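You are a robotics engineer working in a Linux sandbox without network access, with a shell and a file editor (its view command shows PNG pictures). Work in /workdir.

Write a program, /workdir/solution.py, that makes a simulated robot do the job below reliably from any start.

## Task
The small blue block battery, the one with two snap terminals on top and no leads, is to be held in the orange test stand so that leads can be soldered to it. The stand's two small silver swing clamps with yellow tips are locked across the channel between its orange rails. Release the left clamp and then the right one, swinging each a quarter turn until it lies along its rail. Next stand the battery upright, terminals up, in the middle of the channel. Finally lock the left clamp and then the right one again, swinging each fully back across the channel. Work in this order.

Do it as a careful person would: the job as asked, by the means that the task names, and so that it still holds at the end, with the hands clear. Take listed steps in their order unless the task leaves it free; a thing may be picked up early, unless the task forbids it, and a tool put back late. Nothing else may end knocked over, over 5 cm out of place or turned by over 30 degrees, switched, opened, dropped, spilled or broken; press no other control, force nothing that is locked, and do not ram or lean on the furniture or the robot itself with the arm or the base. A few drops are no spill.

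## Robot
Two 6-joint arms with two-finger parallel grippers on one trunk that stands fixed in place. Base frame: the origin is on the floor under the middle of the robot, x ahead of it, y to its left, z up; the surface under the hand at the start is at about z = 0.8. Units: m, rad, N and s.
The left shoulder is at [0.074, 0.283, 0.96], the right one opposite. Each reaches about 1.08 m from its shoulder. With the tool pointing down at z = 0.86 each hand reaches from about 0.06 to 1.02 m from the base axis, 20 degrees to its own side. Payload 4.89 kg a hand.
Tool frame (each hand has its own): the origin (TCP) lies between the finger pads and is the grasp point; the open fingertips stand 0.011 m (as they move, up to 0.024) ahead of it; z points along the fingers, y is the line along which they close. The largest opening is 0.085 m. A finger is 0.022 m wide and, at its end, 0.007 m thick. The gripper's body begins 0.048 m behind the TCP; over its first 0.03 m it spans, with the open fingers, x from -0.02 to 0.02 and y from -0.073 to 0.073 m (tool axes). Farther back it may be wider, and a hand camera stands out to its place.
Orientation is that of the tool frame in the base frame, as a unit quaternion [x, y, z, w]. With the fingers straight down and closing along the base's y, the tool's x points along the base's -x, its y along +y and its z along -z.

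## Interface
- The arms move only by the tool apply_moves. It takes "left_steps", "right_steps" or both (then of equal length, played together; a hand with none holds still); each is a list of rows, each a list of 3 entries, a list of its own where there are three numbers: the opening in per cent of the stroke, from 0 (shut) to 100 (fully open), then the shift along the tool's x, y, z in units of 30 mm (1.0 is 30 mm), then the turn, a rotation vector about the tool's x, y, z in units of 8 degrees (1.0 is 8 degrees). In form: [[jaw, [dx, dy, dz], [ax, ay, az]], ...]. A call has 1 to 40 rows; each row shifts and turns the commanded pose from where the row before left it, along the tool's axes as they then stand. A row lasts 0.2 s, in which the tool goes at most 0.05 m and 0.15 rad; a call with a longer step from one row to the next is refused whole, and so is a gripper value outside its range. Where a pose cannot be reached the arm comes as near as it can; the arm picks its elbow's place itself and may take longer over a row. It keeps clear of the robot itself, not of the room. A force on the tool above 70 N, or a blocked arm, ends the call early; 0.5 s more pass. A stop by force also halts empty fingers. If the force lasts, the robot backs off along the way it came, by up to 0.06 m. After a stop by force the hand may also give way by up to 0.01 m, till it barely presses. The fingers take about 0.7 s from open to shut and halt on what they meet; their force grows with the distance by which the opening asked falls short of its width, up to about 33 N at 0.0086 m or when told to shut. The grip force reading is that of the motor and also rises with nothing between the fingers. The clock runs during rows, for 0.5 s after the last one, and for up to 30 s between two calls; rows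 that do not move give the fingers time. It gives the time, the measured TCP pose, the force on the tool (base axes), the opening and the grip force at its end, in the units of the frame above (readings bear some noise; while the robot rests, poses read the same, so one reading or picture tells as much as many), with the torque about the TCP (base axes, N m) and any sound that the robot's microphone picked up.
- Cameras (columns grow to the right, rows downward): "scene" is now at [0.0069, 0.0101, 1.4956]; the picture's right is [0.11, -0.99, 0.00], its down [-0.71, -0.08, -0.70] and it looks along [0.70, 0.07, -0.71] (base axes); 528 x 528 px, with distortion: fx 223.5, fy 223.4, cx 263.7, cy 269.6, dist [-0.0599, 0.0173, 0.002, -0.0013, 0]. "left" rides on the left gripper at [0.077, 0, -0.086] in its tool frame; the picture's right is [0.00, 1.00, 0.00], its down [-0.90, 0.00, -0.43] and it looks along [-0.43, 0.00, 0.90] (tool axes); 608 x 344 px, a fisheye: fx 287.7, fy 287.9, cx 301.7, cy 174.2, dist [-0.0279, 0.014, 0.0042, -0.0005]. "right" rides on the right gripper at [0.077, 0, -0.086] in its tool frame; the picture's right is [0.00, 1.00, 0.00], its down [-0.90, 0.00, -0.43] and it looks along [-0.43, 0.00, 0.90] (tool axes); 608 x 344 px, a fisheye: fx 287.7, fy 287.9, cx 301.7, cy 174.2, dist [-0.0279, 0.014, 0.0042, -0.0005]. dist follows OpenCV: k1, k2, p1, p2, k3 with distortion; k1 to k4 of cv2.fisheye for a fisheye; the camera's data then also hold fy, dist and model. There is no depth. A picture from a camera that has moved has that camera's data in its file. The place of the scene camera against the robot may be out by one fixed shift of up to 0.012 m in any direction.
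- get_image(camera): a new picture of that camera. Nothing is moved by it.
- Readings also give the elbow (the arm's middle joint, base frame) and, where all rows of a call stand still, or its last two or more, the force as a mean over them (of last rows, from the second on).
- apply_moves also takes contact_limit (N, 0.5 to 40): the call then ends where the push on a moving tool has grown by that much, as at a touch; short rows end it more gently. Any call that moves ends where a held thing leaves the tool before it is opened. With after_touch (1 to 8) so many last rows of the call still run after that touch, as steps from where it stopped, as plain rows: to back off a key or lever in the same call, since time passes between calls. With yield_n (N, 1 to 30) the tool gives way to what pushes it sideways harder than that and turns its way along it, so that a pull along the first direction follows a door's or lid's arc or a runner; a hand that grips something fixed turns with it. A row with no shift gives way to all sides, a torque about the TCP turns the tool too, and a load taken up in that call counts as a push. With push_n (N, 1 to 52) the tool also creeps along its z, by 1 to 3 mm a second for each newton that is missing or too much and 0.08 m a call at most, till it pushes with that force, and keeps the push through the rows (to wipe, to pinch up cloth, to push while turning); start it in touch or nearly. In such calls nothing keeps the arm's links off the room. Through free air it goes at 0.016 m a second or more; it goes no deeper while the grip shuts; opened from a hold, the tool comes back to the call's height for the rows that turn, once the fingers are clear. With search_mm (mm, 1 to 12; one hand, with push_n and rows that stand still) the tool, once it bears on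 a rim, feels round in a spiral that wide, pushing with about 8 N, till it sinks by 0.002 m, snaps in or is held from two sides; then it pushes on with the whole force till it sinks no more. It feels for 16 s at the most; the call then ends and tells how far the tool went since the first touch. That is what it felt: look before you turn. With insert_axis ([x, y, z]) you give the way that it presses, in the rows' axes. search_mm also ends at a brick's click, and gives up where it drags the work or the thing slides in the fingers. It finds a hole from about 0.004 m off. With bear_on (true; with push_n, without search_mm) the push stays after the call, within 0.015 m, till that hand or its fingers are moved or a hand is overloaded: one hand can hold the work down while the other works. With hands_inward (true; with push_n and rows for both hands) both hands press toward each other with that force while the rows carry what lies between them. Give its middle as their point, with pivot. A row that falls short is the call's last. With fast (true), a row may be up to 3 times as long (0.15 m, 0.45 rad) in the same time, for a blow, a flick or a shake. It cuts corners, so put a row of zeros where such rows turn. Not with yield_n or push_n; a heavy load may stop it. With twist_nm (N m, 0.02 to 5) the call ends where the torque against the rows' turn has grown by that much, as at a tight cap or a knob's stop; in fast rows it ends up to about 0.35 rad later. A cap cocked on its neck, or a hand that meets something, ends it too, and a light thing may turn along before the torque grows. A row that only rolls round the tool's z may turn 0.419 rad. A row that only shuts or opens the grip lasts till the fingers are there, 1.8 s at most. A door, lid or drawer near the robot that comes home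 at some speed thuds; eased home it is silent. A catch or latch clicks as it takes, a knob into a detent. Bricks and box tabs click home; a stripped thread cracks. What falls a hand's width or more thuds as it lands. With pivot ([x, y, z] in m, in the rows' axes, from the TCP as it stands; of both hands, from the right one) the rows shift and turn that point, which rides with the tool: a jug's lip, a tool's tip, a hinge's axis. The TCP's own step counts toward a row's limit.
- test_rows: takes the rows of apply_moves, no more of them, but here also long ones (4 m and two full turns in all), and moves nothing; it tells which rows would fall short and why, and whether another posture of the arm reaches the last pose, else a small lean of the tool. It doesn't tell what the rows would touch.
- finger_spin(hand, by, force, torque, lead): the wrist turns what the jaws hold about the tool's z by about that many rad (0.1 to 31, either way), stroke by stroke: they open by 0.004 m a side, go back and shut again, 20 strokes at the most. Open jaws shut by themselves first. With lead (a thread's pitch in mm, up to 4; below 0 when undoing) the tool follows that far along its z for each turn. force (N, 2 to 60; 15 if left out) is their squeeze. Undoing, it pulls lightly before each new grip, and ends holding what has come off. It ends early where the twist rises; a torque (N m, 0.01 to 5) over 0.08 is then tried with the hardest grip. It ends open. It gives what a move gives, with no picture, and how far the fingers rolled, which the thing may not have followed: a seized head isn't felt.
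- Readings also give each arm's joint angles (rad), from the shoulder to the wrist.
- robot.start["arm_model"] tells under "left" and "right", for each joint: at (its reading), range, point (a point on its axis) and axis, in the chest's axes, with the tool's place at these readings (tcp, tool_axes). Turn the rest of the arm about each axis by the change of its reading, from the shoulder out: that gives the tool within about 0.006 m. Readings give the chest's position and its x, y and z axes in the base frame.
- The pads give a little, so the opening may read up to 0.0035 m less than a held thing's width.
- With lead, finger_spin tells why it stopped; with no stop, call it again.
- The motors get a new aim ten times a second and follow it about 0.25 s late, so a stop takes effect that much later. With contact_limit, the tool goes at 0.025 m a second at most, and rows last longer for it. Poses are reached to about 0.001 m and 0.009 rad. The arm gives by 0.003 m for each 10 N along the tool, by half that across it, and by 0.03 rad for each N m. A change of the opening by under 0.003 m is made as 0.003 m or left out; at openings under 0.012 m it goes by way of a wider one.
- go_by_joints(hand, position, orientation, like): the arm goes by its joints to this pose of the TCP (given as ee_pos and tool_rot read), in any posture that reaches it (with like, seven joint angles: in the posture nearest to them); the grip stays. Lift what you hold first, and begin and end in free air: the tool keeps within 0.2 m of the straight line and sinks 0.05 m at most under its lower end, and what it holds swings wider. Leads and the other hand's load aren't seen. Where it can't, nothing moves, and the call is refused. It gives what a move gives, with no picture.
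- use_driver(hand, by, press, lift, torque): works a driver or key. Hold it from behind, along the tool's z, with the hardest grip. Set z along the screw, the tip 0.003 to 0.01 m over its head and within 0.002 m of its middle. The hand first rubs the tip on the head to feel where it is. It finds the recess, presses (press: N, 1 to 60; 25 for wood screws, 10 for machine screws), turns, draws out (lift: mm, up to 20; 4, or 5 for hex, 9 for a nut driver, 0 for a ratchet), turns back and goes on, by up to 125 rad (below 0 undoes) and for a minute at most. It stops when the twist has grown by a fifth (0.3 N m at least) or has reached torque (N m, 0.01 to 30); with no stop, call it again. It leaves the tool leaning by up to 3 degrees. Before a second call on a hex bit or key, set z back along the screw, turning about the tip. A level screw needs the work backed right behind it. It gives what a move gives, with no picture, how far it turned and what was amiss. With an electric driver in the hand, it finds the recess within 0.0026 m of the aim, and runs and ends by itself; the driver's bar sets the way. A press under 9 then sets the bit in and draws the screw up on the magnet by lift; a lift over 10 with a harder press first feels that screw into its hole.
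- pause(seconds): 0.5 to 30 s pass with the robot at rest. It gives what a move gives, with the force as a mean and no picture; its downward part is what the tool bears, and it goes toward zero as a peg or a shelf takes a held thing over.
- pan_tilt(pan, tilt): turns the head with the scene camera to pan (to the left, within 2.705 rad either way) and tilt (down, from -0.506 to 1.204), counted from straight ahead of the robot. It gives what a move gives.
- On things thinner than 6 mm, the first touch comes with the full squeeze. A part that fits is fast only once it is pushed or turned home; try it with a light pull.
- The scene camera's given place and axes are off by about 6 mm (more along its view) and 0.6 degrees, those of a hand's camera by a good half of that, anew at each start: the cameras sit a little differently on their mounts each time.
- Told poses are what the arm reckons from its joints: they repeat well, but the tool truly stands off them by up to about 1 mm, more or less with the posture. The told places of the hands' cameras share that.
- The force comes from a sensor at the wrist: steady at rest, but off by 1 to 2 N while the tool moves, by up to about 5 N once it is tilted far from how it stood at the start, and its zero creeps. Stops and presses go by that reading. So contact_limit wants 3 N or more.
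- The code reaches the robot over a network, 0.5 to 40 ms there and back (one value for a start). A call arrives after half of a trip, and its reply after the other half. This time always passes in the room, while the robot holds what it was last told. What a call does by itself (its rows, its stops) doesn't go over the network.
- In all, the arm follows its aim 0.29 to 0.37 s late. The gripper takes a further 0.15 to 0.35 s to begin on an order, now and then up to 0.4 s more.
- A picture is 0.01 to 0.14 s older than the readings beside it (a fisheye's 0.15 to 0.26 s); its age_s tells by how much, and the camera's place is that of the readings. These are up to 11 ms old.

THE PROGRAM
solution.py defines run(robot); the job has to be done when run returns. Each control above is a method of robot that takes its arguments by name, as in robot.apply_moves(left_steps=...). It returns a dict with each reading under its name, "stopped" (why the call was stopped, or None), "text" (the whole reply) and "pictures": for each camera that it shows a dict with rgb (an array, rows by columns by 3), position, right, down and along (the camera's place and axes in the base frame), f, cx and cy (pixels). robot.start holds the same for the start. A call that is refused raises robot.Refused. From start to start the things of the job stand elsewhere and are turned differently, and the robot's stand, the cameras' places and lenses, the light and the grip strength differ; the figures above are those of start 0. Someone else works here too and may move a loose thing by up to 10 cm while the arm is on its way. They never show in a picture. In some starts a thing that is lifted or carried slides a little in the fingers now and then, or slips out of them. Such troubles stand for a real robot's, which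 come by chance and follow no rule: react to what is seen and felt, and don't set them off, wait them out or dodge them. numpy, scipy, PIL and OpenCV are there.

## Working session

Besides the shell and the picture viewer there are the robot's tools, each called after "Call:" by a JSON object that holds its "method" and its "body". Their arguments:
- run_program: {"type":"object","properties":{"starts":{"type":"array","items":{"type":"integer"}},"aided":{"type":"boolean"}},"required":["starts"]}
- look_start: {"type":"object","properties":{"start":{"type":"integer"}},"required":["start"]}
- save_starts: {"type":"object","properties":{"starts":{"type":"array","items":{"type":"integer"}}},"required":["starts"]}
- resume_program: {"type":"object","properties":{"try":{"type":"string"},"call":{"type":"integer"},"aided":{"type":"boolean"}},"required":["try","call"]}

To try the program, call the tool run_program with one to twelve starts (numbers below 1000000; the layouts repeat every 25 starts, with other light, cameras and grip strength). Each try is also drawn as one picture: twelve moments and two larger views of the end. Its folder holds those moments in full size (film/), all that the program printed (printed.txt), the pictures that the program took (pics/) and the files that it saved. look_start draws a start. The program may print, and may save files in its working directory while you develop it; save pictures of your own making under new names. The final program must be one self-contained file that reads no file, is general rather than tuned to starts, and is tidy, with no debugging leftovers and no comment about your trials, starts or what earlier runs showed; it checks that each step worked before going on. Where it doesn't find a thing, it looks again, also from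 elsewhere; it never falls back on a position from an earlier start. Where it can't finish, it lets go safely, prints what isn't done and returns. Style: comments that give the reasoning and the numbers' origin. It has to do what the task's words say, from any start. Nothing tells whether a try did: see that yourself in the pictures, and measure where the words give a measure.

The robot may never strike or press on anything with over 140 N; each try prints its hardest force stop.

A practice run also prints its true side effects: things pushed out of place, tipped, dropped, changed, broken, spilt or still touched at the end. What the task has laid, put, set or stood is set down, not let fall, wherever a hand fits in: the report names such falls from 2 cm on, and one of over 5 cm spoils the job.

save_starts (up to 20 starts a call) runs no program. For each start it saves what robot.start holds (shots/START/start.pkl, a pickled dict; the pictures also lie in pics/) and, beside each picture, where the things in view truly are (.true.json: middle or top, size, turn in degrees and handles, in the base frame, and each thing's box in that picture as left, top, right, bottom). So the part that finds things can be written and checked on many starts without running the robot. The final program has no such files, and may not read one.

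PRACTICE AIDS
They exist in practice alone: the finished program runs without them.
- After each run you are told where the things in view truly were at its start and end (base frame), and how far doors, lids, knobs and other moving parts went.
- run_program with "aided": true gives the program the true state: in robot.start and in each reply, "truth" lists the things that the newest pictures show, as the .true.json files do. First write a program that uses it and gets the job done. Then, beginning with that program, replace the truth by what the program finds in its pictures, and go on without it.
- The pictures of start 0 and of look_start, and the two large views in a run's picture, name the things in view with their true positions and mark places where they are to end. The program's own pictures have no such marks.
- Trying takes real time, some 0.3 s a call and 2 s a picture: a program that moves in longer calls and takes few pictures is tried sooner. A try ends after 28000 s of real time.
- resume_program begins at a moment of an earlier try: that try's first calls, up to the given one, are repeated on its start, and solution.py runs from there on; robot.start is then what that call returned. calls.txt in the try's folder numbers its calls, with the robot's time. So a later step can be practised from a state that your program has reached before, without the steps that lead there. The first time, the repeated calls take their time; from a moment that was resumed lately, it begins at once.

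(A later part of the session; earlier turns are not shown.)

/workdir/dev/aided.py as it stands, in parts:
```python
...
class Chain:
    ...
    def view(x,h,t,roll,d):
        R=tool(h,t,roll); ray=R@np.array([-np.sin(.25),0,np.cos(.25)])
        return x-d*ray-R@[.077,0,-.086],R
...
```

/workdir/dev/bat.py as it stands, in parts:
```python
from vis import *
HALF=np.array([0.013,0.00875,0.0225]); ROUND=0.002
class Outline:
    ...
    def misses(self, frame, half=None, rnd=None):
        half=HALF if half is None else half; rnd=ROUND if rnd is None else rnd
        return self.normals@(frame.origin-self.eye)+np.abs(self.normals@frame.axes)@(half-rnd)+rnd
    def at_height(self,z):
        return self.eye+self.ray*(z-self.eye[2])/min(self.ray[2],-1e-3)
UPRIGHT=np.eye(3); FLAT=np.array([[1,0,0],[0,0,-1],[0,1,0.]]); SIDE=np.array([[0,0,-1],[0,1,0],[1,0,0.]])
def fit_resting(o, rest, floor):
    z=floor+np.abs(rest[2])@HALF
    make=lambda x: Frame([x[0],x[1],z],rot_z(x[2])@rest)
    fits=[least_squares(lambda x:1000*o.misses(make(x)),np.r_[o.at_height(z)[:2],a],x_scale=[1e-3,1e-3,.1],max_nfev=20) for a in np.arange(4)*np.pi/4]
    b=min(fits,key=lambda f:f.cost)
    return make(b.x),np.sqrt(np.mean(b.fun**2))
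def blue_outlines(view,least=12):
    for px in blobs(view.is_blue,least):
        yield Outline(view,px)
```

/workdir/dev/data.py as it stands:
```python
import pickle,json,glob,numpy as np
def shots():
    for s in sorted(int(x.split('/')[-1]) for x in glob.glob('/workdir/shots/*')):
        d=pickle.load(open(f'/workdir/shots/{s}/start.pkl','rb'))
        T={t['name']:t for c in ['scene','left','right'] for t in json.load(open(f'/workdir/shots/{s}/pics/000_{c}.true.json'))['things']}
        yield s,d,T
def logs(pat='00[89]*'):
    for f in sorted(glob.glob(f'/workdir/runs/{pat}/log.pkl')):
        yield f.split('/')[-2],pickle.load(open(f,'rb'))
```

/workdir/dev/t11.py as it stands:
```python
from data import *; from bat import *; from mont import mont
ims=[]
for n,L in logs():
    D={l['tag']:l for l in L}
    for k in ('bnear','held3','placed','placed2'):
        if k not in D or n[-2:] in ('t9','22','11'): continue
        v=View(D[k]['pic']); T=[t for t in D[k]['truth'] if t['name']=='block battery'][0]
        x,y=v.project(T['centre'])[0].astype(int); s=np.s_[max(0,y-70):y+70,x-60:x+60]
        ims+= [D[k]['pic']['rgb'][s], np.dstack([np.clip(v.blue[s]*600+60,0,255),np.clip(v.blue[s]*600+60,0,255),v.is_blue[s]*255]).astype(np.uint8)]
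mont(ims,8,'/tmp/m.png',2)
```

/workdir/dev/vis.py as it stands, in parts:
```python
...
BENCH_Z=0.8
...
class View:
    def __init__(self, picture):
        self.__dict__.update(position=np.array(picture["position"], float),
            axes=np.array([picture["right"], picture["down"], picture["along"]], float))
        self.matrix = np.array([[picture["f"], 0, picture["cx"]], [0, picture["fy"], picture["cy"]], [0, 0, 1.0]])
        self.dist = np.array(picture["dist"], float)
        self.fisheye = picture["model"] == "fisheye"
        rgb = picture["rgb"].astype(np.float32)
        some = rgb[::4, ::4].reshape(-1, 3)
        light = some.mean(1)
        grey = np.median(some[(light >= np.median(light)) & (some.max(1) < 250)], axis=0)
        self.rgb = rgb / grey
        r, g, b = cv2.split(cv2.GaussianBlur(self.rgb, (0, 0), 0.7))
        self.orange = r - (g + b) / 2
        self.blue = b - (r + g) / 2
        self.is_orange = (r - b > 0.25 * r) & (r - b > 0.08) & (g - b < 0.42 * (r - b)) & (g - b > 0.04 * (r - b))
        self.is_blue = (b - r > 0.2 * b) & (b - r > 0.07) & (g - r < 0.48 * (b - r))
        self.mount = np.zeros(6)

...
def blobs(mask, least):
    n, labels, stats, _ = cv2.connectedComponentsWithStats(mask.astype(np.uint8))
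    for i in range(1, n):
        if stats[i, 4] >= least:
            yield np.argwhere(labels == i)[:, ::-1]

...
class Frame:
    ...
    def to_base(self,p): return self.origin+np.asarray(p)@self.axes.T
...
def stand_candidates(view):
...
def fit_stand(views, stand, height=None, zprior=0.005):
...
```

View /tmp/m.png

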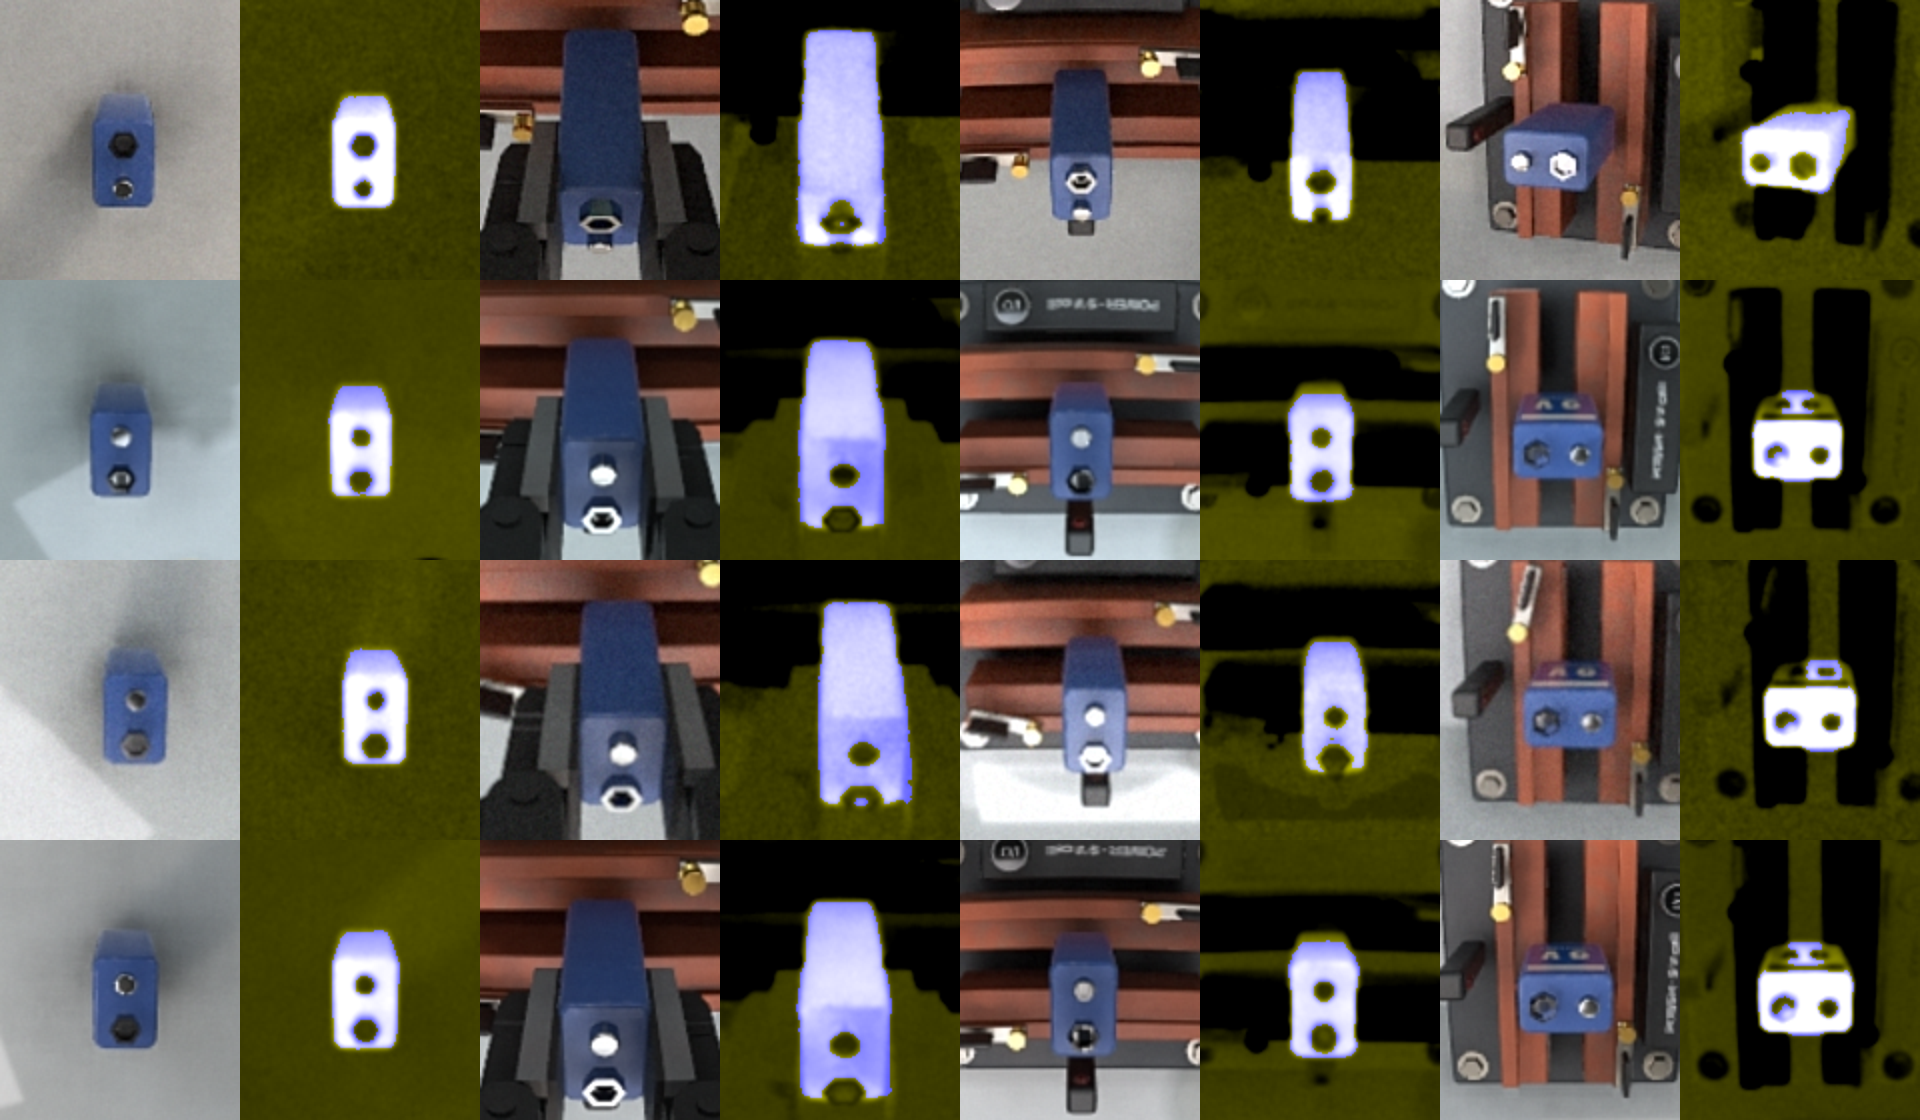

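```bash
cd /workdir/dev; python - <<'E'
s=open('vis.py').read()
s=s.replace("self.blue = b - (r + g) / 2","self.blue = b - g")
s=s.replace("self.is_blue = (b - r > 0.2 * b) & (b - r > 0.07) & (g - r < 0.48 * (b - r))","self.is_blue = (b - g > 0.15 * b) & (b - g > 0.05) & (b - g > 1.1 * (g - r)) & (b > 0.8 * r)")
open('vis.py','w').write(s)
s=open('bat.py').read()
s=s.replace("""    for px in blobs(view.is_blue,least):""","""    gap=max(1,int(0.003*view.matrix[0,0]/(view.position[2]-BENCH_Z-0.04)))|1
    for px in blobs(cv2.morphologyEx(view.is_blue.astype(np.uint8),cv2.MORPH_CLOSE,np.ones((gap,gap))),least):""")
s=s.replace("HALF=np.array([0.013,0.00875,0.0225]); ROUND=0.002","HALF=np.array([0.013,0.0087,0.0232]); ROUND=0.002")
open('bat.py','w').write(s)
E
python t10.py | grep -v "bfar\|above"; python t11.py
```

```text
008_start8 bnear [ 0.2 -1. ] -0.7 [0.59 5.79 4.65] 1
008_start8 around [ 0.7 -0.5] -0.6 [0.69 6.16 4.25] 2
008_start8 placed [-0.  -0.6] 0.6 [0.72 2.25 0.53] 1
008_start8 placed2 [-0.  -0.4] 0.7 [0.47 4.73 4.21] 2
009_start11 bnear [-0.2 -0. ] -0.5 [0.46 5.65 4.48] 1
009_start11 around [-0.4 -0.4] -0.5 [0.7  1.97 0.66] 1
009_start11 placed [1.  0.3] 0.7 [0.6  5.61 4.53] 2
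009_start11 placed2 [0.2 0.5] 0.8 [0.88 6.7  5.87] 2
009_start13 bnear [ 1.1 -0.6] -0.2 [0.42 5.4  4.31] 2
009_start13 around [ 0.8 -0.3] 0.6 [0.49 1.99 0.62] 2
009_start13 placed [ 1.6 -0.1] 0.3 [0.52 5.36 4.33] 1
009_start13 placed2 [0.8 0.5] 0.7 [0.69 6.37 5.67] 2
009_start21 bnear [-0.1  0.6] -0.9 [0.58 5.79 4.63] 1
009_start21 around [-0.   0.3] -0.4 [0.81 2.29 0.79] 1
009_start21 placed [0.4 0.5] 0.8 [0.7  3.74 2.94] 1
009_start21 placed2 [-0.   0.6] 1.7 [0.81 6.57 5.78] 2
009_start22 bnear [ 0.6 -0.4] 1.3 [0.6  5.78 4.64] 3
009_start22 around [-0.2  0.7] 1.2 [0.85 1.97 0.68] 2
009_start22 placed [ 1.1 -0.4] 0.3 [0.58 4.31 3.44] 2
009_start22 placed2 [1.3 0.2] 1.2 [0.96 6.65 5.82] 2
009_start3 bnear [-1.2  0.3] -0.4 [0.35 5.41 4.29] 1
009_start3 around [-1.3  0.5] -0.3 [0.48 2.15 0.76] 1
009_start3 placed [-0.7 -0.8] 0.4 [0.45 5.2  4.2 ] 2
009_start3 placed2 [-0.8  0.1] 0.6 [0.61 6.32 5.61] 2
009_start9 bnear [-0.2  0.8] -1.0 [0.61 6.08 4.91] 1
009_start9 around [-0.4  1.3] -0.5 [0.66 3.22 2.44] 1
009_start9 bnear [-0.   0.6] -0.9 [0.62 6.01 4.87] 1
009_start9 around [-0.6  1. ] -0.9 [0.64 3.47 2.67] 1
009_start9 bnear [-0.  1.] -0.7 [0.64 6.03 4.87] 1
009_start9 around [-0.6  1. ] -1.2 [0.66 3.4  2.61] 1
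[13.03815775  8.57320849 23.64429754  3.51601065] 0.23645091367611037
```

View /tmp/m.png

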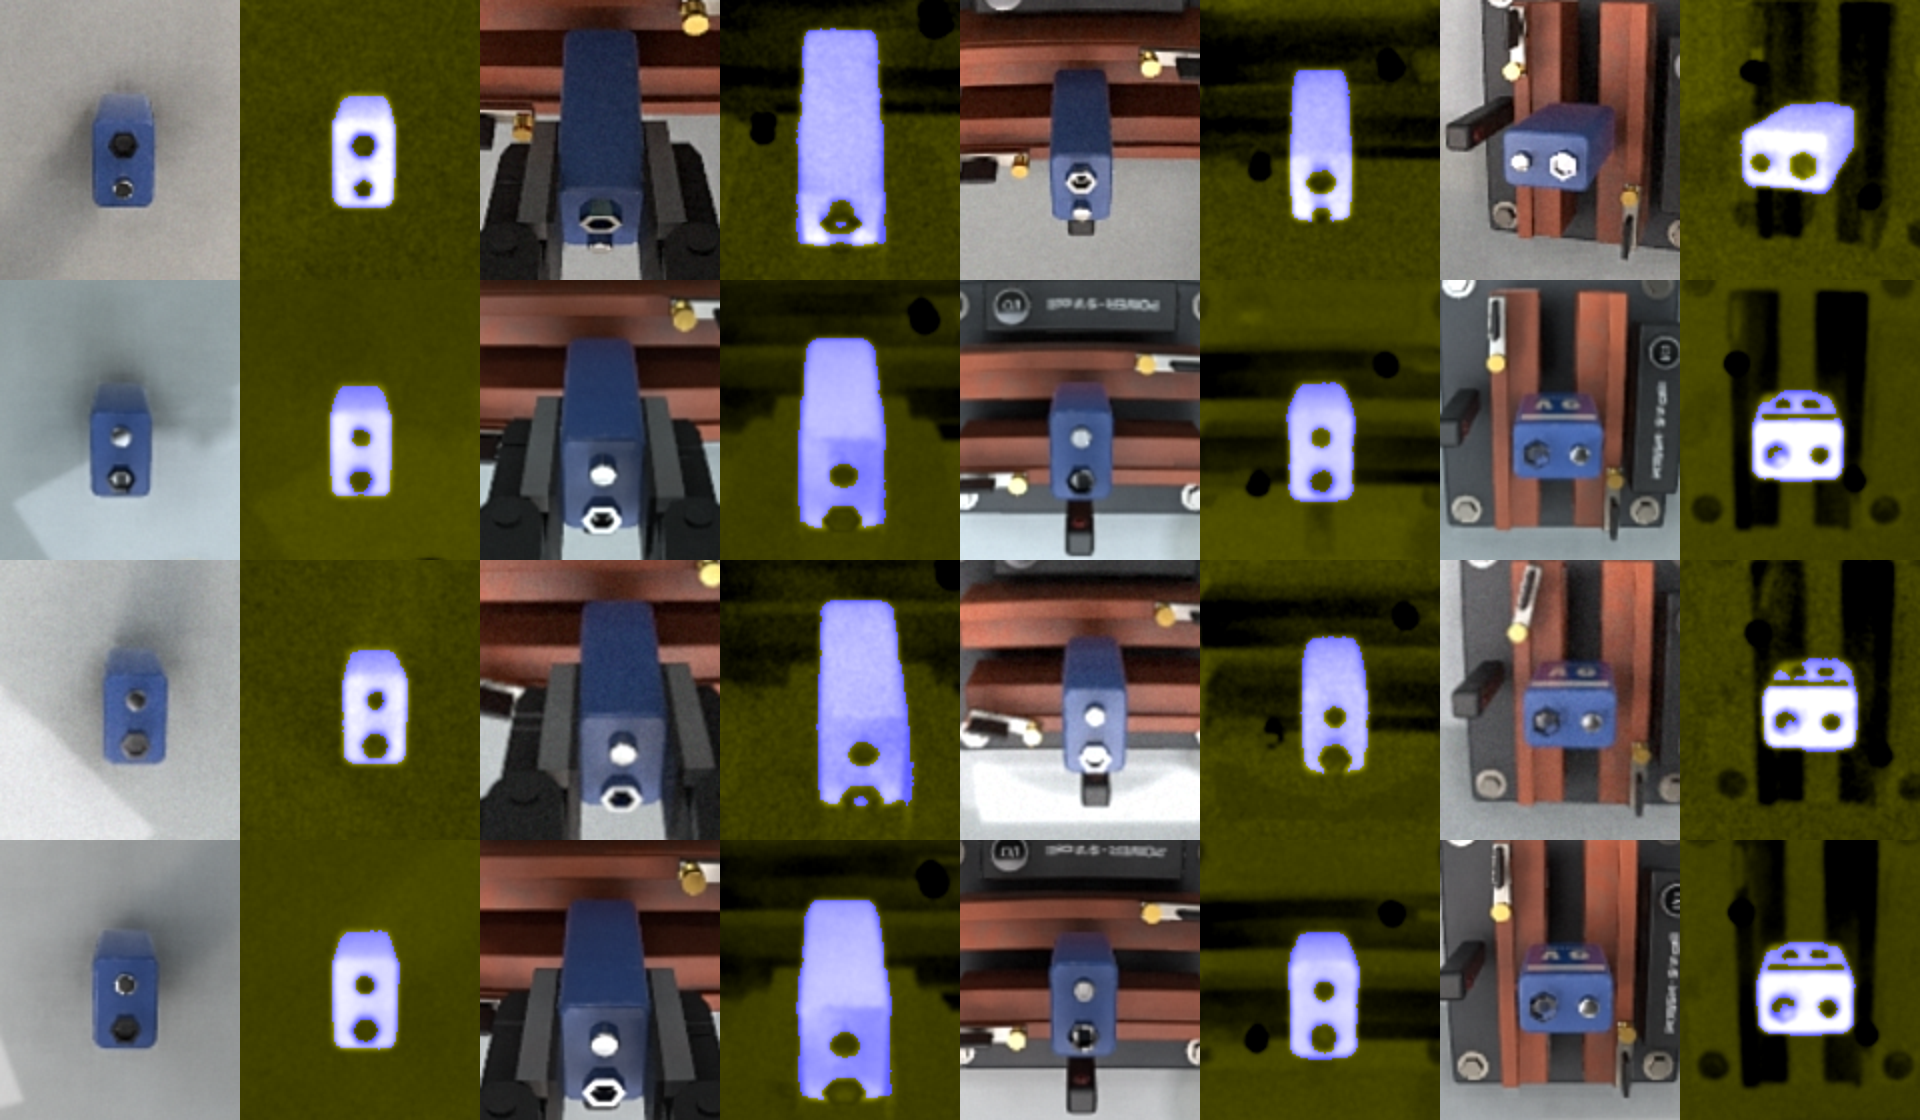

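```bash
cd /workdir/dev; sed -i 's/HALF=np.array(\[0.013,0.0087,0.0232\]); ROUND=0.002/HALF=np.array([0.013,0.0086,0.0235]); ROUND=0.0035/' bat.py; cat > t12.py <<'E'
from data import *; from bat import *; import time,sys
for n,L in logs():
    D={l['tag']:l for l in L}; c=L[0]['c']; H=L[0]['H']
    if 'held3' not in D: continue
    sc,f=stand_candidates(View(D['far']['pic']))[0]
    st,m,r,k=fit_stand([View(D[k]['pic']) for k in ('far','s0','s1','s2')],f)
    for l in L:
        if l['tag'] not in ('shut','held0','held1','held2','held3'): continue
        T=[t for t in l['truth'] if t['name']=='block battery'][0]
        v=View(l['pic']); v.mount=m
        o=max(blue_outlines(v,500),key=lambda o:len(o.pixels))
        R=l['R']; y=R[:,1]; A=np.c_[np.cross(y,[0,0,1]),y,[0,0,1]]
        make=lambda x: Frame(l['tcp']+A@x[:3],A@Rotation.from_rotvec([0,x[3],x[4]]).as_matrix())
        b=least_squares(lambda x:1000*o.misses(make(x)),np.zeros(5),x_scale=[1e-3]*3+[.1]*2)
        F=make(b.x); foot=F.to_base([0,0,-HALF[2]])
        print(n,l['tag'],np.round(b.x[:3]*1000,1),np.round(np.degrees(b.x[3:]),1),'%.2f'%np.std(b.fun),'foot err',np.round((foot-T['centre']+[0,0,.024])@A*1000,1),T['tilt'])
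E
python t12.py; cat > t13.py <<'E'
from data import *; from bat import *; import time,sys
for s,d,T in shots():
  c=np.array(T['block battery']['centre']) if 'block battery' in T else np.zeros(3); o=f'{s} {c[:2]} '
  for cam in ('scene','left','right'):
    v=View(d['pictures'][cam]); F=[]
    for ol in blue_outlines(v,10):
        p=ol.at_height(.82)
        if np.hypot(*p[:2])>1.4: continue
        fr,e=min((fit_resting(ol,r,.8) for r in (UPRIGHT,FLAT,SIDE)),key=lambda f:f[1])
        F.append((e,fr,np.percentile(v.blue[ol.pixels[:,1],ol.pixels[:,0]],75)))
    F.sort(key=lambda f:f[0])
    o+=cam[0]+': '+' '.join('%.1f/%.2f(%s)'%(e,b,'%.0f'%(1000*np.linalg.norm(f.origin-c)) if np.linalg.norm(f.origin-c)<.06 else 'X') for e,f,b in F[:3])+' | '
  print(o)
E
python t13.py
```

```text
008_start8 shut [  5.5   0.4 -22.2] [28.1 -0.3] 0.22 foot err [-9.9  0.7  3.6] 0
008_start8 held0 [  5.6   0.3 -22.2] [27.8 -0.8] 0.22 foot err [-9.7  0.7  3.6] 0
008_start8 held1 [  5.2   0.6 -21.5] [20.6 -1.4] 0.28 foot err [-7.7  0.4  2.9] 0
008_start8 held2 [  2.2   0.5 -19.3] [20.2  7.1] 0.42 foot err [-10.3   0.1   5.1] 0
008_start8 held3 [  4.5  -0.4 -21.5] [26.8  1.3] 0.22 foot err [-10.6  -0.4   3.6] 0
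009_start11 shut [ -0.9  -0.1 -22. ] [-0.7  0. ] 0.12 foot err [-1.  -0.1  0.8] 0
009_start11 held0 [ -1.1  -0.1 -21.6] [-1.  -0.3] 0.12 foot err [-1.1 -0.2  1.2] 0
009_start11 held1 [ -1.2  -0.2 -21.4] [-1.3  0.4] 0.12 foot err [-1.1 -0.1  1.1] 0
009_start11 held2 [ -1.    0.2 -21.8] [-2.1  0.5] 0.19 foot err [-0.9  0.2  0.5] 0
009_start11 held3 [ -1.2  -0.  -21.4] [-1.6  0.6] 0.13 foot err [-1.   0.2  0.7] 0
009_start13 shut [ -1.5   0.5 -20.6] [-2.  0.] 0.14 foot err [-0.2  0.   2.9] 0
009_start13 held0 [ -1.7   0.5 -20.3] [-2.2  0.2] 0.16 foot err [-0.2  0.   3.2] 0
009_start13 held1 [ -3.3   0.1 -19. ] [-3.   0.5] 0.17 foot err [-2.   0.4  4.5] 1
009_start13 held2 [ -3.6   0.1 -18.1] [-5.2  1.4] 0.27 foot err [-1.8  0.3  5.5] 1
009_start13 held3 [ -2.   -0.  -20.3] [-2.6  0.7] 0.14 foot err [-0.7  0.1  2.8] 0
009_start21 shut [ -4.7  -0.5 -17.2] [-8.5  1.6] 0.30 foot err [-2.2 -0.2  6.5] 0
009_start21 held0 [ -1.9  -0.5 -20.4] [-4.6 -0.1] 0.25 foot err [-0.9 -0.3  3.1] 0
009_start21 held1 [  1.5  -0.8 -24.1] [-0.2 -0.5] 0.15 foot err [-0.  -0.8 -1.2] 1
009_start21 held2 [ -4.5   0.8 -14.3] [-5.3  6.5] 0.83 foot err [-4.1  1.7  9.4] 0
009_start21 held3 [ -6.   -0.1 -14.2] [-8.   5.6] 0.61 foot err [-5.1  0.7  9. ] 0
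009_start22 shut [ -4.6   0.4 -18.1] [-6.2  1.7] 0.21 foot err [-1.9  0.3  5.4] 0
009_start22 held0 [ -1.2   0.3 -22.3] [-1.4  0.2] 0.09 foot err [-0.5  0.1  1.1] 0
009_start22 held1 [ -1.9   0.2 -21.9] [-2.3  0.3] 0.15 foot err [-0.6  0.9  1.1] 0
009_start22 held2 [ -4.4  -0.1 -17.4] [-6.9  2.8] 0.35 foot err [-1.9  0.1  5.9] 0
009_start22 held3 [ -4.5   0.2 -16.8] [-5.   2.9] 0.46 foot err [-2.   0.1  6. ] 0
009_start3 shut [ -5.4  -0.3 -18.8] [-4.2 -1.3] 0.24 foot err [-3.7 -0.2  4.9] 0
009_start3 held0 [ -5.9  -0.3 -18.3] [-4.6 -1.3] 0.24 foot err [-3.9 -0.2  5.4] 0
009_start3 held1 [  3.1   1.3 -30.1] [8.1 5.4] 0.47 foot err [ 0.5  0.8 -6.5] 1
009_start3 held2 [ -6.1  -0.1 -17. ] [-7.5  2.7] 0.32 foot err [-2.2  0.   6.5] 0
009_start3 held3 [ -6.4  -0.1 -18.1] [-6.7  5.2] 0.44 foot err [-2.6 -0.2  7.5] 0
0 [0.344 0.102] s: 2.1/0.21(8) 2.3/0.09(X) 6.6/0.08(X) | l: 0.9/0.24(7) 5.1/0.08(X) 9.4/0.06(X) | r: 3.1/0.20(X) 3.5/0.10(X) 3.8/0.09(X) | 
1 [ 0.544 -0.071] s: 1.6/0.21(6) 2.8/0.08(X) 5.6/0.08(X) | l: 0.3/0.23(1) 4.4/0.08(X) | r: 1.7/0.19(7) 3.8/0.09(X) 3.8/0.19(X) | 
2 [0.373 0.171] s: 2.0/0.08(X) 2.1/0.20(7) 6.1/0.18(X) | l: 2.3/0.09(X) 9.1/0.07(X) 9.4/0.06(X) | r: 2.0/0.21(X) 3.8/0.09(X) 7.5/0.05(X) | 
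3 [ 0.156 -0.795] s: 2.9/0.20(17) | l:  | r: 0.5/0.27(1) 2.3/0.09(X) | 
4 [0.567 0.013] s: 1.1/0.13(11) 2.2/0.09(X) 2.3/0.07(X) | l: 1.1/0.24(5) 1.7/0.10(X) 10.4/0.06(X) | r: 0.7/0.20(18) 3.3/0.20(X) 4.9/0.09(X) | 
5 [ 0.569 -0.184] s: 2.0/0.06(X) 2.4/0.20(7) 2.8/0.08(X) | l: 1.0/0.10(X) 1.1/0.26(7) 2.7/0.06(X) | r: 0.8/0.27(6) 2.4/0.08(X) 2.9/0.19(X) | 
6 [ 0.394 -0.123] s: 1.2/0.22(20) 2.3/0.09(X) 6.0/0.20(X) | l: 1.2/0.25(4) 1.6/0.10(X) 7.8/0.07(X) | r: 2.7/0.09(X) 3.0/0.20(X) | 
7 [ 0.541 -0.172] s: 1.3/0.18(3) 2.5/0.07(X) 6.4/0.19(X) | l: 1.1/0.21(21) 4.2/0.06(X) | r: 1.3/0.25(4) 2.4/0.09(X) 3.2/0.20(X) | 
8 [ 0.744 -0.087] s: 2.3/0.07(X) 3.2/0.18(18) 11.2/0.08(X) | l: 1.7/0.24(1) 2.0/0.06(X) 4.4/0.06(X) | r: 1.5/0.20(7) 2.5/0.08(X) 3.6/0.09(X) | 
9 [ 0.268 -0.395] s: 2.4/0.16(10) | l: 1.1/0.20(5) 7.3/0.10(X) 7.6/0.07(X) | r: 3.5/0.08(X) 4.0/0.18(X) 4.8/0.09(X) | 
10 [0.417 0.177] s: 1.5/0.20(14) 2.6/0.09(X) 5.4/0.06(X) | l: 0.3/0.22(8) 4.8/0.06(X) 5.1/0.07(X) | r: 2.0/0.21(13) 3.1/0.10(X) 3.2/0.09(X) | 
11 [ 0.215 -0.028] s: 1.5/0.21(9) 3.3/0.06(X) 5.8/0.06(X) | l: 2.9/0.10(X) 5.3/0.07(X) 8.7/0.06(X) | r: 1.3/0.19(X) 4.6/0.10(X) 8.3/0.06(X) | 
12 [ 0.286 -0.216] s: 0.9/0.23(9) 2.0/0.09(X) 6.8/0.22(X) | l: 8.6/0.10(X) 9.0/0.07(X) 12.0/0.06(X) | r: 2.2/0.21(X) 5.2/0.09(X) | 
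13 [0.521 0.175] s: 1.3/0.20(20) 1.5/0.07(X) 2.0/0.10(X) | l: 0.4/0.26(4) 5.3/0.07(X) 5.6/0.06(X) | r: 1.2/0.19(9) 3.3/0.09(X) 3.3/0.09(X) | 
14 [0.539 0.115] s: 1.0/0.18(22) 1.8/0.09(X) 2.5/0.07(X) | l: 0.3/0.23(7) 1.2/0.08(X) 3.9/0.06(X) | r: 0.6/0.23(5) 2.1/0.10(X) 3.1/0.19(X) | 
15 [ 0.436 -0.095] s: 2.0/0.17(7) 2.1/0.07(X) 2.3/0.08(X) | l: 2.1/0.30(18) 7.9/0.06(X) 8.7/0.06(X) | r: 1.0/0.23(1) 1.6/0.19(X) 3.8/0.09(X) | 
16 [ 0.535 -0.359] s: 2.7/0.22(13) 2.8/0.16(X) 3.5/0.09(X) | l: 1.5/0.23(7) 3.0/0.08(X) 7.9/0.07(X) | r: 0.8/0.26(3) 2.1/0.07(X) 2.5/0.19(X) | 
17 [ 0.279 -0.069] s: 1.8/0.22(13) 2.1/0.09(X) 6.5/0.20(X) | l: 3.3/0.09(X) | r: 2.3/0.20(X) 4.1/0.09(X) 10.4/0.10(X) | 
18 [ 0.59  -0.347] s: 2.0/0.08(X) 2.1/0.23(15) | l: 0.6/0.20(13) 11.2/0.08(X) | r: 0.6/0.22(4) 1.8/0.08(X) | 
19 [ 0.463 -0.004] s: 1.1/0.20(16) 1.8/0.09(X) 8.3/0.18(X) | l: 1.2/0.23(5) 5.5/0.06(X) 5.7/0.07(X) | r: 0.6/0.24(2) 2.9/0.09(X) 5.5/0.18(X) | 
20 [0.589 0.189] s: 1.1/0.18(6) 2.2/0.07(X) | l: 0.4/0.25(3) 3.9/0.06(X) 4.8/0.07(X) | r: 0.7/0.20(6) 2.1/0.09(X) 4.5/0.20(X) | 
21 [0.706 0.564] s: 1.8/0.22(27) 4.4/0.10(X) | l: 1.1/0.11(X) 1.2/0.33(3) 2.2/0.08(X) | r: 1.7/0.37(13) | 
22 [0.442 0.095] s: 1.4/0.23(8) 2.3/0.08(X) 3.1/0.06(X) | l: 0.5/0.23(2) 3.4/0.07(X) 3.4/0.06(X) | r: 1.0/0.24(2) 4.0/0.09(X) 4.2/0.10(X) | 
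23 [ 0.391 -0.526] s: 2.3/0.22(17) | l: 1.3/0.10(X) 1.3/0.27(10) 8.8/0.06(X) | r: 1.3/0.27(6) 3.3/0.19(X) 3.6/0.08(X) | 
24 [0.433 0.106] s: 2.2/0.20(12) 3.3/0.16(X) 3.4/0.08(X) | l: 0.8/0.22(5) 7.8/0.06(X) | r: 0.7/0.20(4) 2.6/0.08(X) 3.1/0.09(X) | 
```

```bash
cd /workdir/dev; cat > t14.py <<'E'
from data import *; from kin import *
for s,d,T in shots():
    if s==0:
        for h in('left','right'):
            K=Chain(d,h); print(K.idx,K.at,np.round(K.range,2).tolist(),np.round(K.pt,3).tolist(),np.round(K.ax,2).tolist(),sep='\n')
    c=np.array(T['test stand channel']['top']); b=np.array(T['block battery']['centre'])
    Ks={h:Chain(d,h) for h in('left','right')}
    h=min(Ks,key=lambda h:np.linalg.norm((Ks[h].pt[0]-c)[:2]))
    print(s,h,c[:2],b[:2],T['block battery']['yaw'],'%.2f %.2f'%(np.linalg.norm((Ks[h].pt[0]-c)[:2]),np.linalg.norm((Ks[h].pt[0]-b)[:2])),d['left_ee_pos'],d['right_ee_pos'],d['head pan, tilt'])
E
python t14.py; ls ../runs; ls ../runs/009_start3 ../runs/009_start3/pics | head -30; cat ../runs/009_start21/printed.txt | head -30; cat ../solution.py
```

```text
[0, 1, 3, 4, 5, 6]
[-0.10245 -0.15272  1.71636  1.56329  1.57097 -0.10193]
[[-2.97, 2.97], [-1.66, 1.95], [0.03, 2.86], [-1.15, 4.76], [-2.97, 2.97], [-3.05, 3.05]]
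[[0.06, 0.42, 0.96], [0.074, 0.283, 0.96], [-0.004, 0.406, 1.38], [0.386, 0.446, 1.383], [0.399, 0.32, 1.383], [0.499, 0.33, 1.283]]
[[0.0, 0.0, -1.0], [-0.1, 0.99, 0.0], [-0.1, 0.99, 0.0], [0.1, -0.99, 0.0], [0.99, 0.1, -0.0], [0.0, -0.0, 1.0]]
[0, 1, 3, 4, 5, 6]
[0.37193 0.21921 1.44182 1.66347 1.56992 0.37769]
[[-2.97, 2.97], [-1.66, 1.95], [0.03, 2.86], [-1.15, 4.76], [-2.97, 2.97], [-3.05, 3.05]]
[[0.06, -0.42, 0.96], [0.01, -0.291, 0.96], [0.143, -0.38, 1.375], [0.507, -0.238, 1.34], [0.461, -0.12, 1.34], [0.554, -0.083, 1.24]]
[[0.0, 0.0, 1.0], [-0.36, 0.93, 0.0], [-0.36, 0.93, 0.0], [0.36, -0.93, 0.0], [-0.93, -0.36, -0.0], [0.0, 0.0, -1.0]]
0 left [0.78 0.19] [0.344 0.102] 62.0 0.76 0.43 [0.4988, 0.3303, 1.1408] [0.5546, -0.0832, 1.0976] [0.108, 0.794]
1 right [ 0.83 -0.06] [ 0.544 -0.071] 6.0 0.85 0.60 [0.538, 0.1568, 1.1274] [0.5522, -0.3395, 1.1258] [-0.159, 0.637]
2 left [0.78 0.09] [0.373 0.171] 146.0 0.79 0.40 [0.6425, 0.3107, 1.058] [0.6174, -0.2176, 1.1003] [0.178, 0.824]
3 right [ 0.39 -1.18] [ 0.156 -0.795] -13.0 0.83 0.39 [0.5592, -0.0277, 1.0839] [0.1551, -0.7963, 1.1188] [-1.482, 0.531]
4 right [ 0.88 -0.01] [0.567 0.013] -100.0 0.92 0.67 [0.6159, 0.3255, 1.1563] [0.6713, -0.329, 1.0878] [0.077, 0.883]
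5 left [0.83 0.04] [ 0.569 -0.184] 84.0 0.86 0.79 [0.5935, 0.3341, 1.1065] [0.6262, -0.2385, 1.1088] [-0.197, 0.792]
6 right [ 0.68 -0.01] [ 0.394 -0.123] 35.0 0.74 0.45 [0.5063, 0.2406, 1.1251] [0.5962, -0.2737, 1.0872] [-0.168, 0.876]
7 left [0.78 0.09] [ 0.541 -0.172] -143.0 0.79 0.76 [0.5265, 0.2874, 1.1257] [0.5459, -0.1288, 1.1341] [0.185, 0.77]
8 left [0.98 0.09] [ 0.744 -0.087] 75.0 0.98 0.85 [0.6135, 0.3995, 1.0836] [0.5408, -0.1471, 1.0555] [0.12, 0.717]
9 right [ 0.73 -0.26] [ 0.268 -0.395] 116.0 0.69 0.21 [0.4718, 0.0453, 1.1467] [0.4874, -0.4327, 1.067] [-0.576, 0.962]
10 left [0.83 0.14] [0.417 0.177] -5.0 0.82 0.43 [0.5169, 0.387, 1.0864] [0.6046, -0.1529, 1.1055] [0.208, 0.915]
11 right [ 0.68 -0.01] [ 0.215 -0.028] -128.0 0.74 0.42 [0.5373, 0.1565, 1.105] [0.5179, -0.2133, 1.1307] [0.148, 1.052]
12 left [0.68 0.09] [ 0.286 -0.216] 136.0 0.70 0.67 [0.6407, 0.3797, 1.0727] [0.579, -0.1773, 1.1401] [-0.012, 1.0]
13 left [0.78 0.09] [0.521 0.175] -26.0 0.79 0.52 [0.513, 0.315, 1.0566] [0.5229, -0.2019, 1.1486] [0.41, 0.965]
14 left [0.83 0.04] [0.539 0.115] -100.0 0.86 0.57 [0.5137, 0.3038, 1.0581] [0.5395, -0.1513, 1.1149] [-0.04, 0.593]
15 left [0.68 0.04] [ 0.436 -0.095] -23.0 0.73 0.64 [0.6482, 0.3285, 1.0801] [0.5293, -0.1859, 1.1556] [-0.185, 0.747]
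16 right [ 0.83 -0.06] [ 0.535 -0.359] 157.0 0.85 0.48 [0.5404, 0.1498, 1.0946] [0.572, -0.2869, 1.0854] [-0.072, 0.909]
17 left [0.73 0.04] [ 0.279 -0.069] 45.0 0.77 0.54 [0.5271, 0.1901, 1.1493] [0.5267, -0.1904, 1.0839] [-0.225, 0.965]
18 right [ 0.98 -0.31] [ 0.59  -0.347] 104.0 0.93 0.54 [0.5599, 0.0244, 1.0918] [0.522, -0.4928, 1.068] [-0.34, 0.56]
19 left [0.93 0.14] [ 0.463 -0.004] 141.0 0.91 0.59 [0.6412, 0.3803, 1.0798] [0.5324, -0.1745, 1.1042] [-0.031, 0.787]
20 left [0.98 0.09] [0.589 0.189] -26.0 0.98 0.58 [0.6227, 0.3785, 1.0917] [0.5956, -0.1773, 1.1171] [0.347, 0.635]
21 left [0.771 0.969] [0.706 0.564] 94.0 0.90 0.66 [0.1635, 0.8036, 1.0996] [0.4747, 0.0014, 1.1033] [0.888, 0.414]
22 left [0.88 0.09] [0.442 0.095] 136.0 0.88 0.50 [0.5042, 0.2451, 1.1244] [0.5725, -0.2354, 1.1579] [0.34, 0.871]
23 right [ 0.73 -0.26] [ 0.391 -0.526] -83.0 0.69 0.35 [0.4731, 0.0335, 1.0984] [0.4251, -0.4878, 1.1023] [-0.658, 0.923]
24 right [ 0.88 -0.01] [0.433 0.106] 73.0 0.92 0.64 [0.5347, 0.2833, 1.1561] [0.5565, -0.2215, 1.0718] [0.038, 0.791]
002_start1
004_start0
005_start0
006_start0
006_start8
007_start11
007_start13
007_start21
007_start22
007_start3
007_start8
008_start8
009_start11
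009_start13
009_start21
009_start22
009_start3
009_start9
010_start21
../runs/009_start3:
calls.txt
film
film.png
log.pkl
pics
printed.txt
solution.py

../runs/009_start3/pics:
000_left.json
000_left.png
000_right.json
000_right.png
000_scene.json
000_scene.png
005_right.json
005_right.png
008_right.json
008_right.png
012_right.json
012_right.png
016_right.json
016_right.png
027_right.json
027_right.png
039_right.json
039_right.png
040_scene.json
040_scene.png
swing left 3 True 12.7
swing left 6 True 15.5
bat {'name': 'block battery', 'centre': [0.706, 0.564, 0.824], 'size': [0.026, 0.018, 0.048], 'yaw': 94.0, 'tilt': 0, 'foot_top_z': [0.8, 0.848]}
bat [0.706, 0.564, 0.824] 94.0
bat [0.706, 0.564, 0.824] 94.0
bat [0.706, 0.564, 0.824] 94.0
held0 70.2 0.0176 30.6 (array([ 0., -0., 23.]), 0, [0.706, 0.564, 0.824]) []
held1 72.9 0.0176 29.8 (array([-0., -0., 22.]), 1, [0.706, 0.565, 0.91]) []
held2 78.0 0.0176 30.2 (array([-1., -1., 23.]), 0, [0.771, 0.969, 0.909]) []
held3 80.6 0.0176 29.5 (array([-1., -1., 23.]), 0, [0.773, 0.97, 0.871]) []
STOP stopped in row 20 (left hand): the force on the tool changed by as much as was asked; the commanded pose now lies on the row's line, as far along as the tool got
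down [ 1.   0.5 -0.2] [-0.1, 0.3, 0.5]
{'name': 'block battery', 'centre': [0.773, 0.97, 0.864], 'size': [0.026, 0.018, 0.048], 'yaw': 45.0, 'tilt': 0, 'foot_top_z': [0.84, 0.888]}
swing left 3 True 12.7
swing left 12 True 11.8
{'name': 'block battery', 'centre': [0.773, 0.97, 0.864], 'size': [0.026, 0.018, 0.048], 'yaw': 45.0, 'tilt': 0, 'foot_top_z': [0.84, 0.888]}
import numpy as np, cv2, pickle
from scipy.spatial.transform import Rotation as Rot

def down(yaw, tilt=0.0):
    """tool pointing down; camera side (tool +x) toward -heading; tilt>0 leans fingers toward heading"""
    R = np.array([[-1,0,0],[0,1,0],[0,0,-1.0]])
    return Rot.from_euler('z',yaw).as_matrix() @ Rot.from_euler('y',-tilt).as_matrix() @ R

class Arm:
    def __init__(s, robot, hand):
        s.r=robot; s.h=hand; s.last=robot.start; s.jaw=100
    @property
    def p(s): return np.array(s.last[s.h+'_ee_pos'])
    @property
    def R(s): return Rot.from_quat(s.last[s.h+'_tool_rot']).as_matrix()
    def rows(s, way, step=0.04, turn=0.13):
        p,R=s.p,s.R; out=[]
        for q,Q in way:
            q=np.array(q,float)
            rv=Rot.from_matrix(R.T@Q).as_rotvec()
            n=max(1,int(np.ceil(max(np.linalg.norm(q-p)/step,np.linalg.norm(rv)/turn))))
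            d=(q-p)/n
            for i in range(n):
                out.append([s.jaw,list(R.T@d/0.03),list(np.degrees(rv/n)/8)])
                R=R@Rot.from_rotvec(rv/n).as_matrix()
            p=q
        return out
    def go(s,q,Q=None,step=0.04,**kw):
        return s.path([(q,s.R if Q is None else Q)],step=step,**kw)
    def path(s,way,step=0.04,turn=0.13,**kw):
        rows=s.rows(way,step,turn)
        for i in range(0,len(rows),40):
            s.last=s.r.apply_moves(**{s.h+'_steps':rows[i:i+40]},**kw)
            if s.last['stopped']: print('STOP',s.last['stopped']); break
        return s.last
    def grip(s,jaw):
        s.jaw=jaw
        s.last=s.r.apply_moves(**{s.h+'_steps':[[jaw,[0,0,0],[0,0,0]]]})
        return s.last
    def pic(s,cam=None):
        cam=cam or s.h
        r=s.r.get_image(camera=cam)
        return r['pictures'][cam]
def truth(rep,name):
    t=rep['truth']
    if isinstance(t,dict): t=t['things']
    for x in t:
        if x['name']==name: return x
def run(robot):
    a=Arm(robot,'left'); a.jaw=0
    S=Rot.from_euler('z',np.pi/4).as_matrix(); c=np.array([.771,.969,.84])
    p0=a.p; R=a.R
    for k in range(1,6):
        r=robot.apply_moves(left_steps=[[0,list(R.T@S@[.0005,0,0]/.03),[0,0,0]]]*4); a.last=r
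        t=truth(robot.get_image(camera='left'),'right stand clamp')
        print(np.round(S.T@(a.p+.024*a.R[:,2]-c)*1000,1),np.round(S.T@r['left_ft_force'],1),t and t['now'])
    a.go(a.p+S@[-.01,0,0]); a.go(a.p+[0,0,.1])
    r=robot.test_rows(left_steps=a.rows([(np.array([.3,.5,.9]),R),(np.array([.2,.5,.85]),R)],1,1)); print(r)
    r=robot.test_rows(left_steps=a.rows([(np.array([.5,.5,.9]),R)],1,1)); print(r)
```

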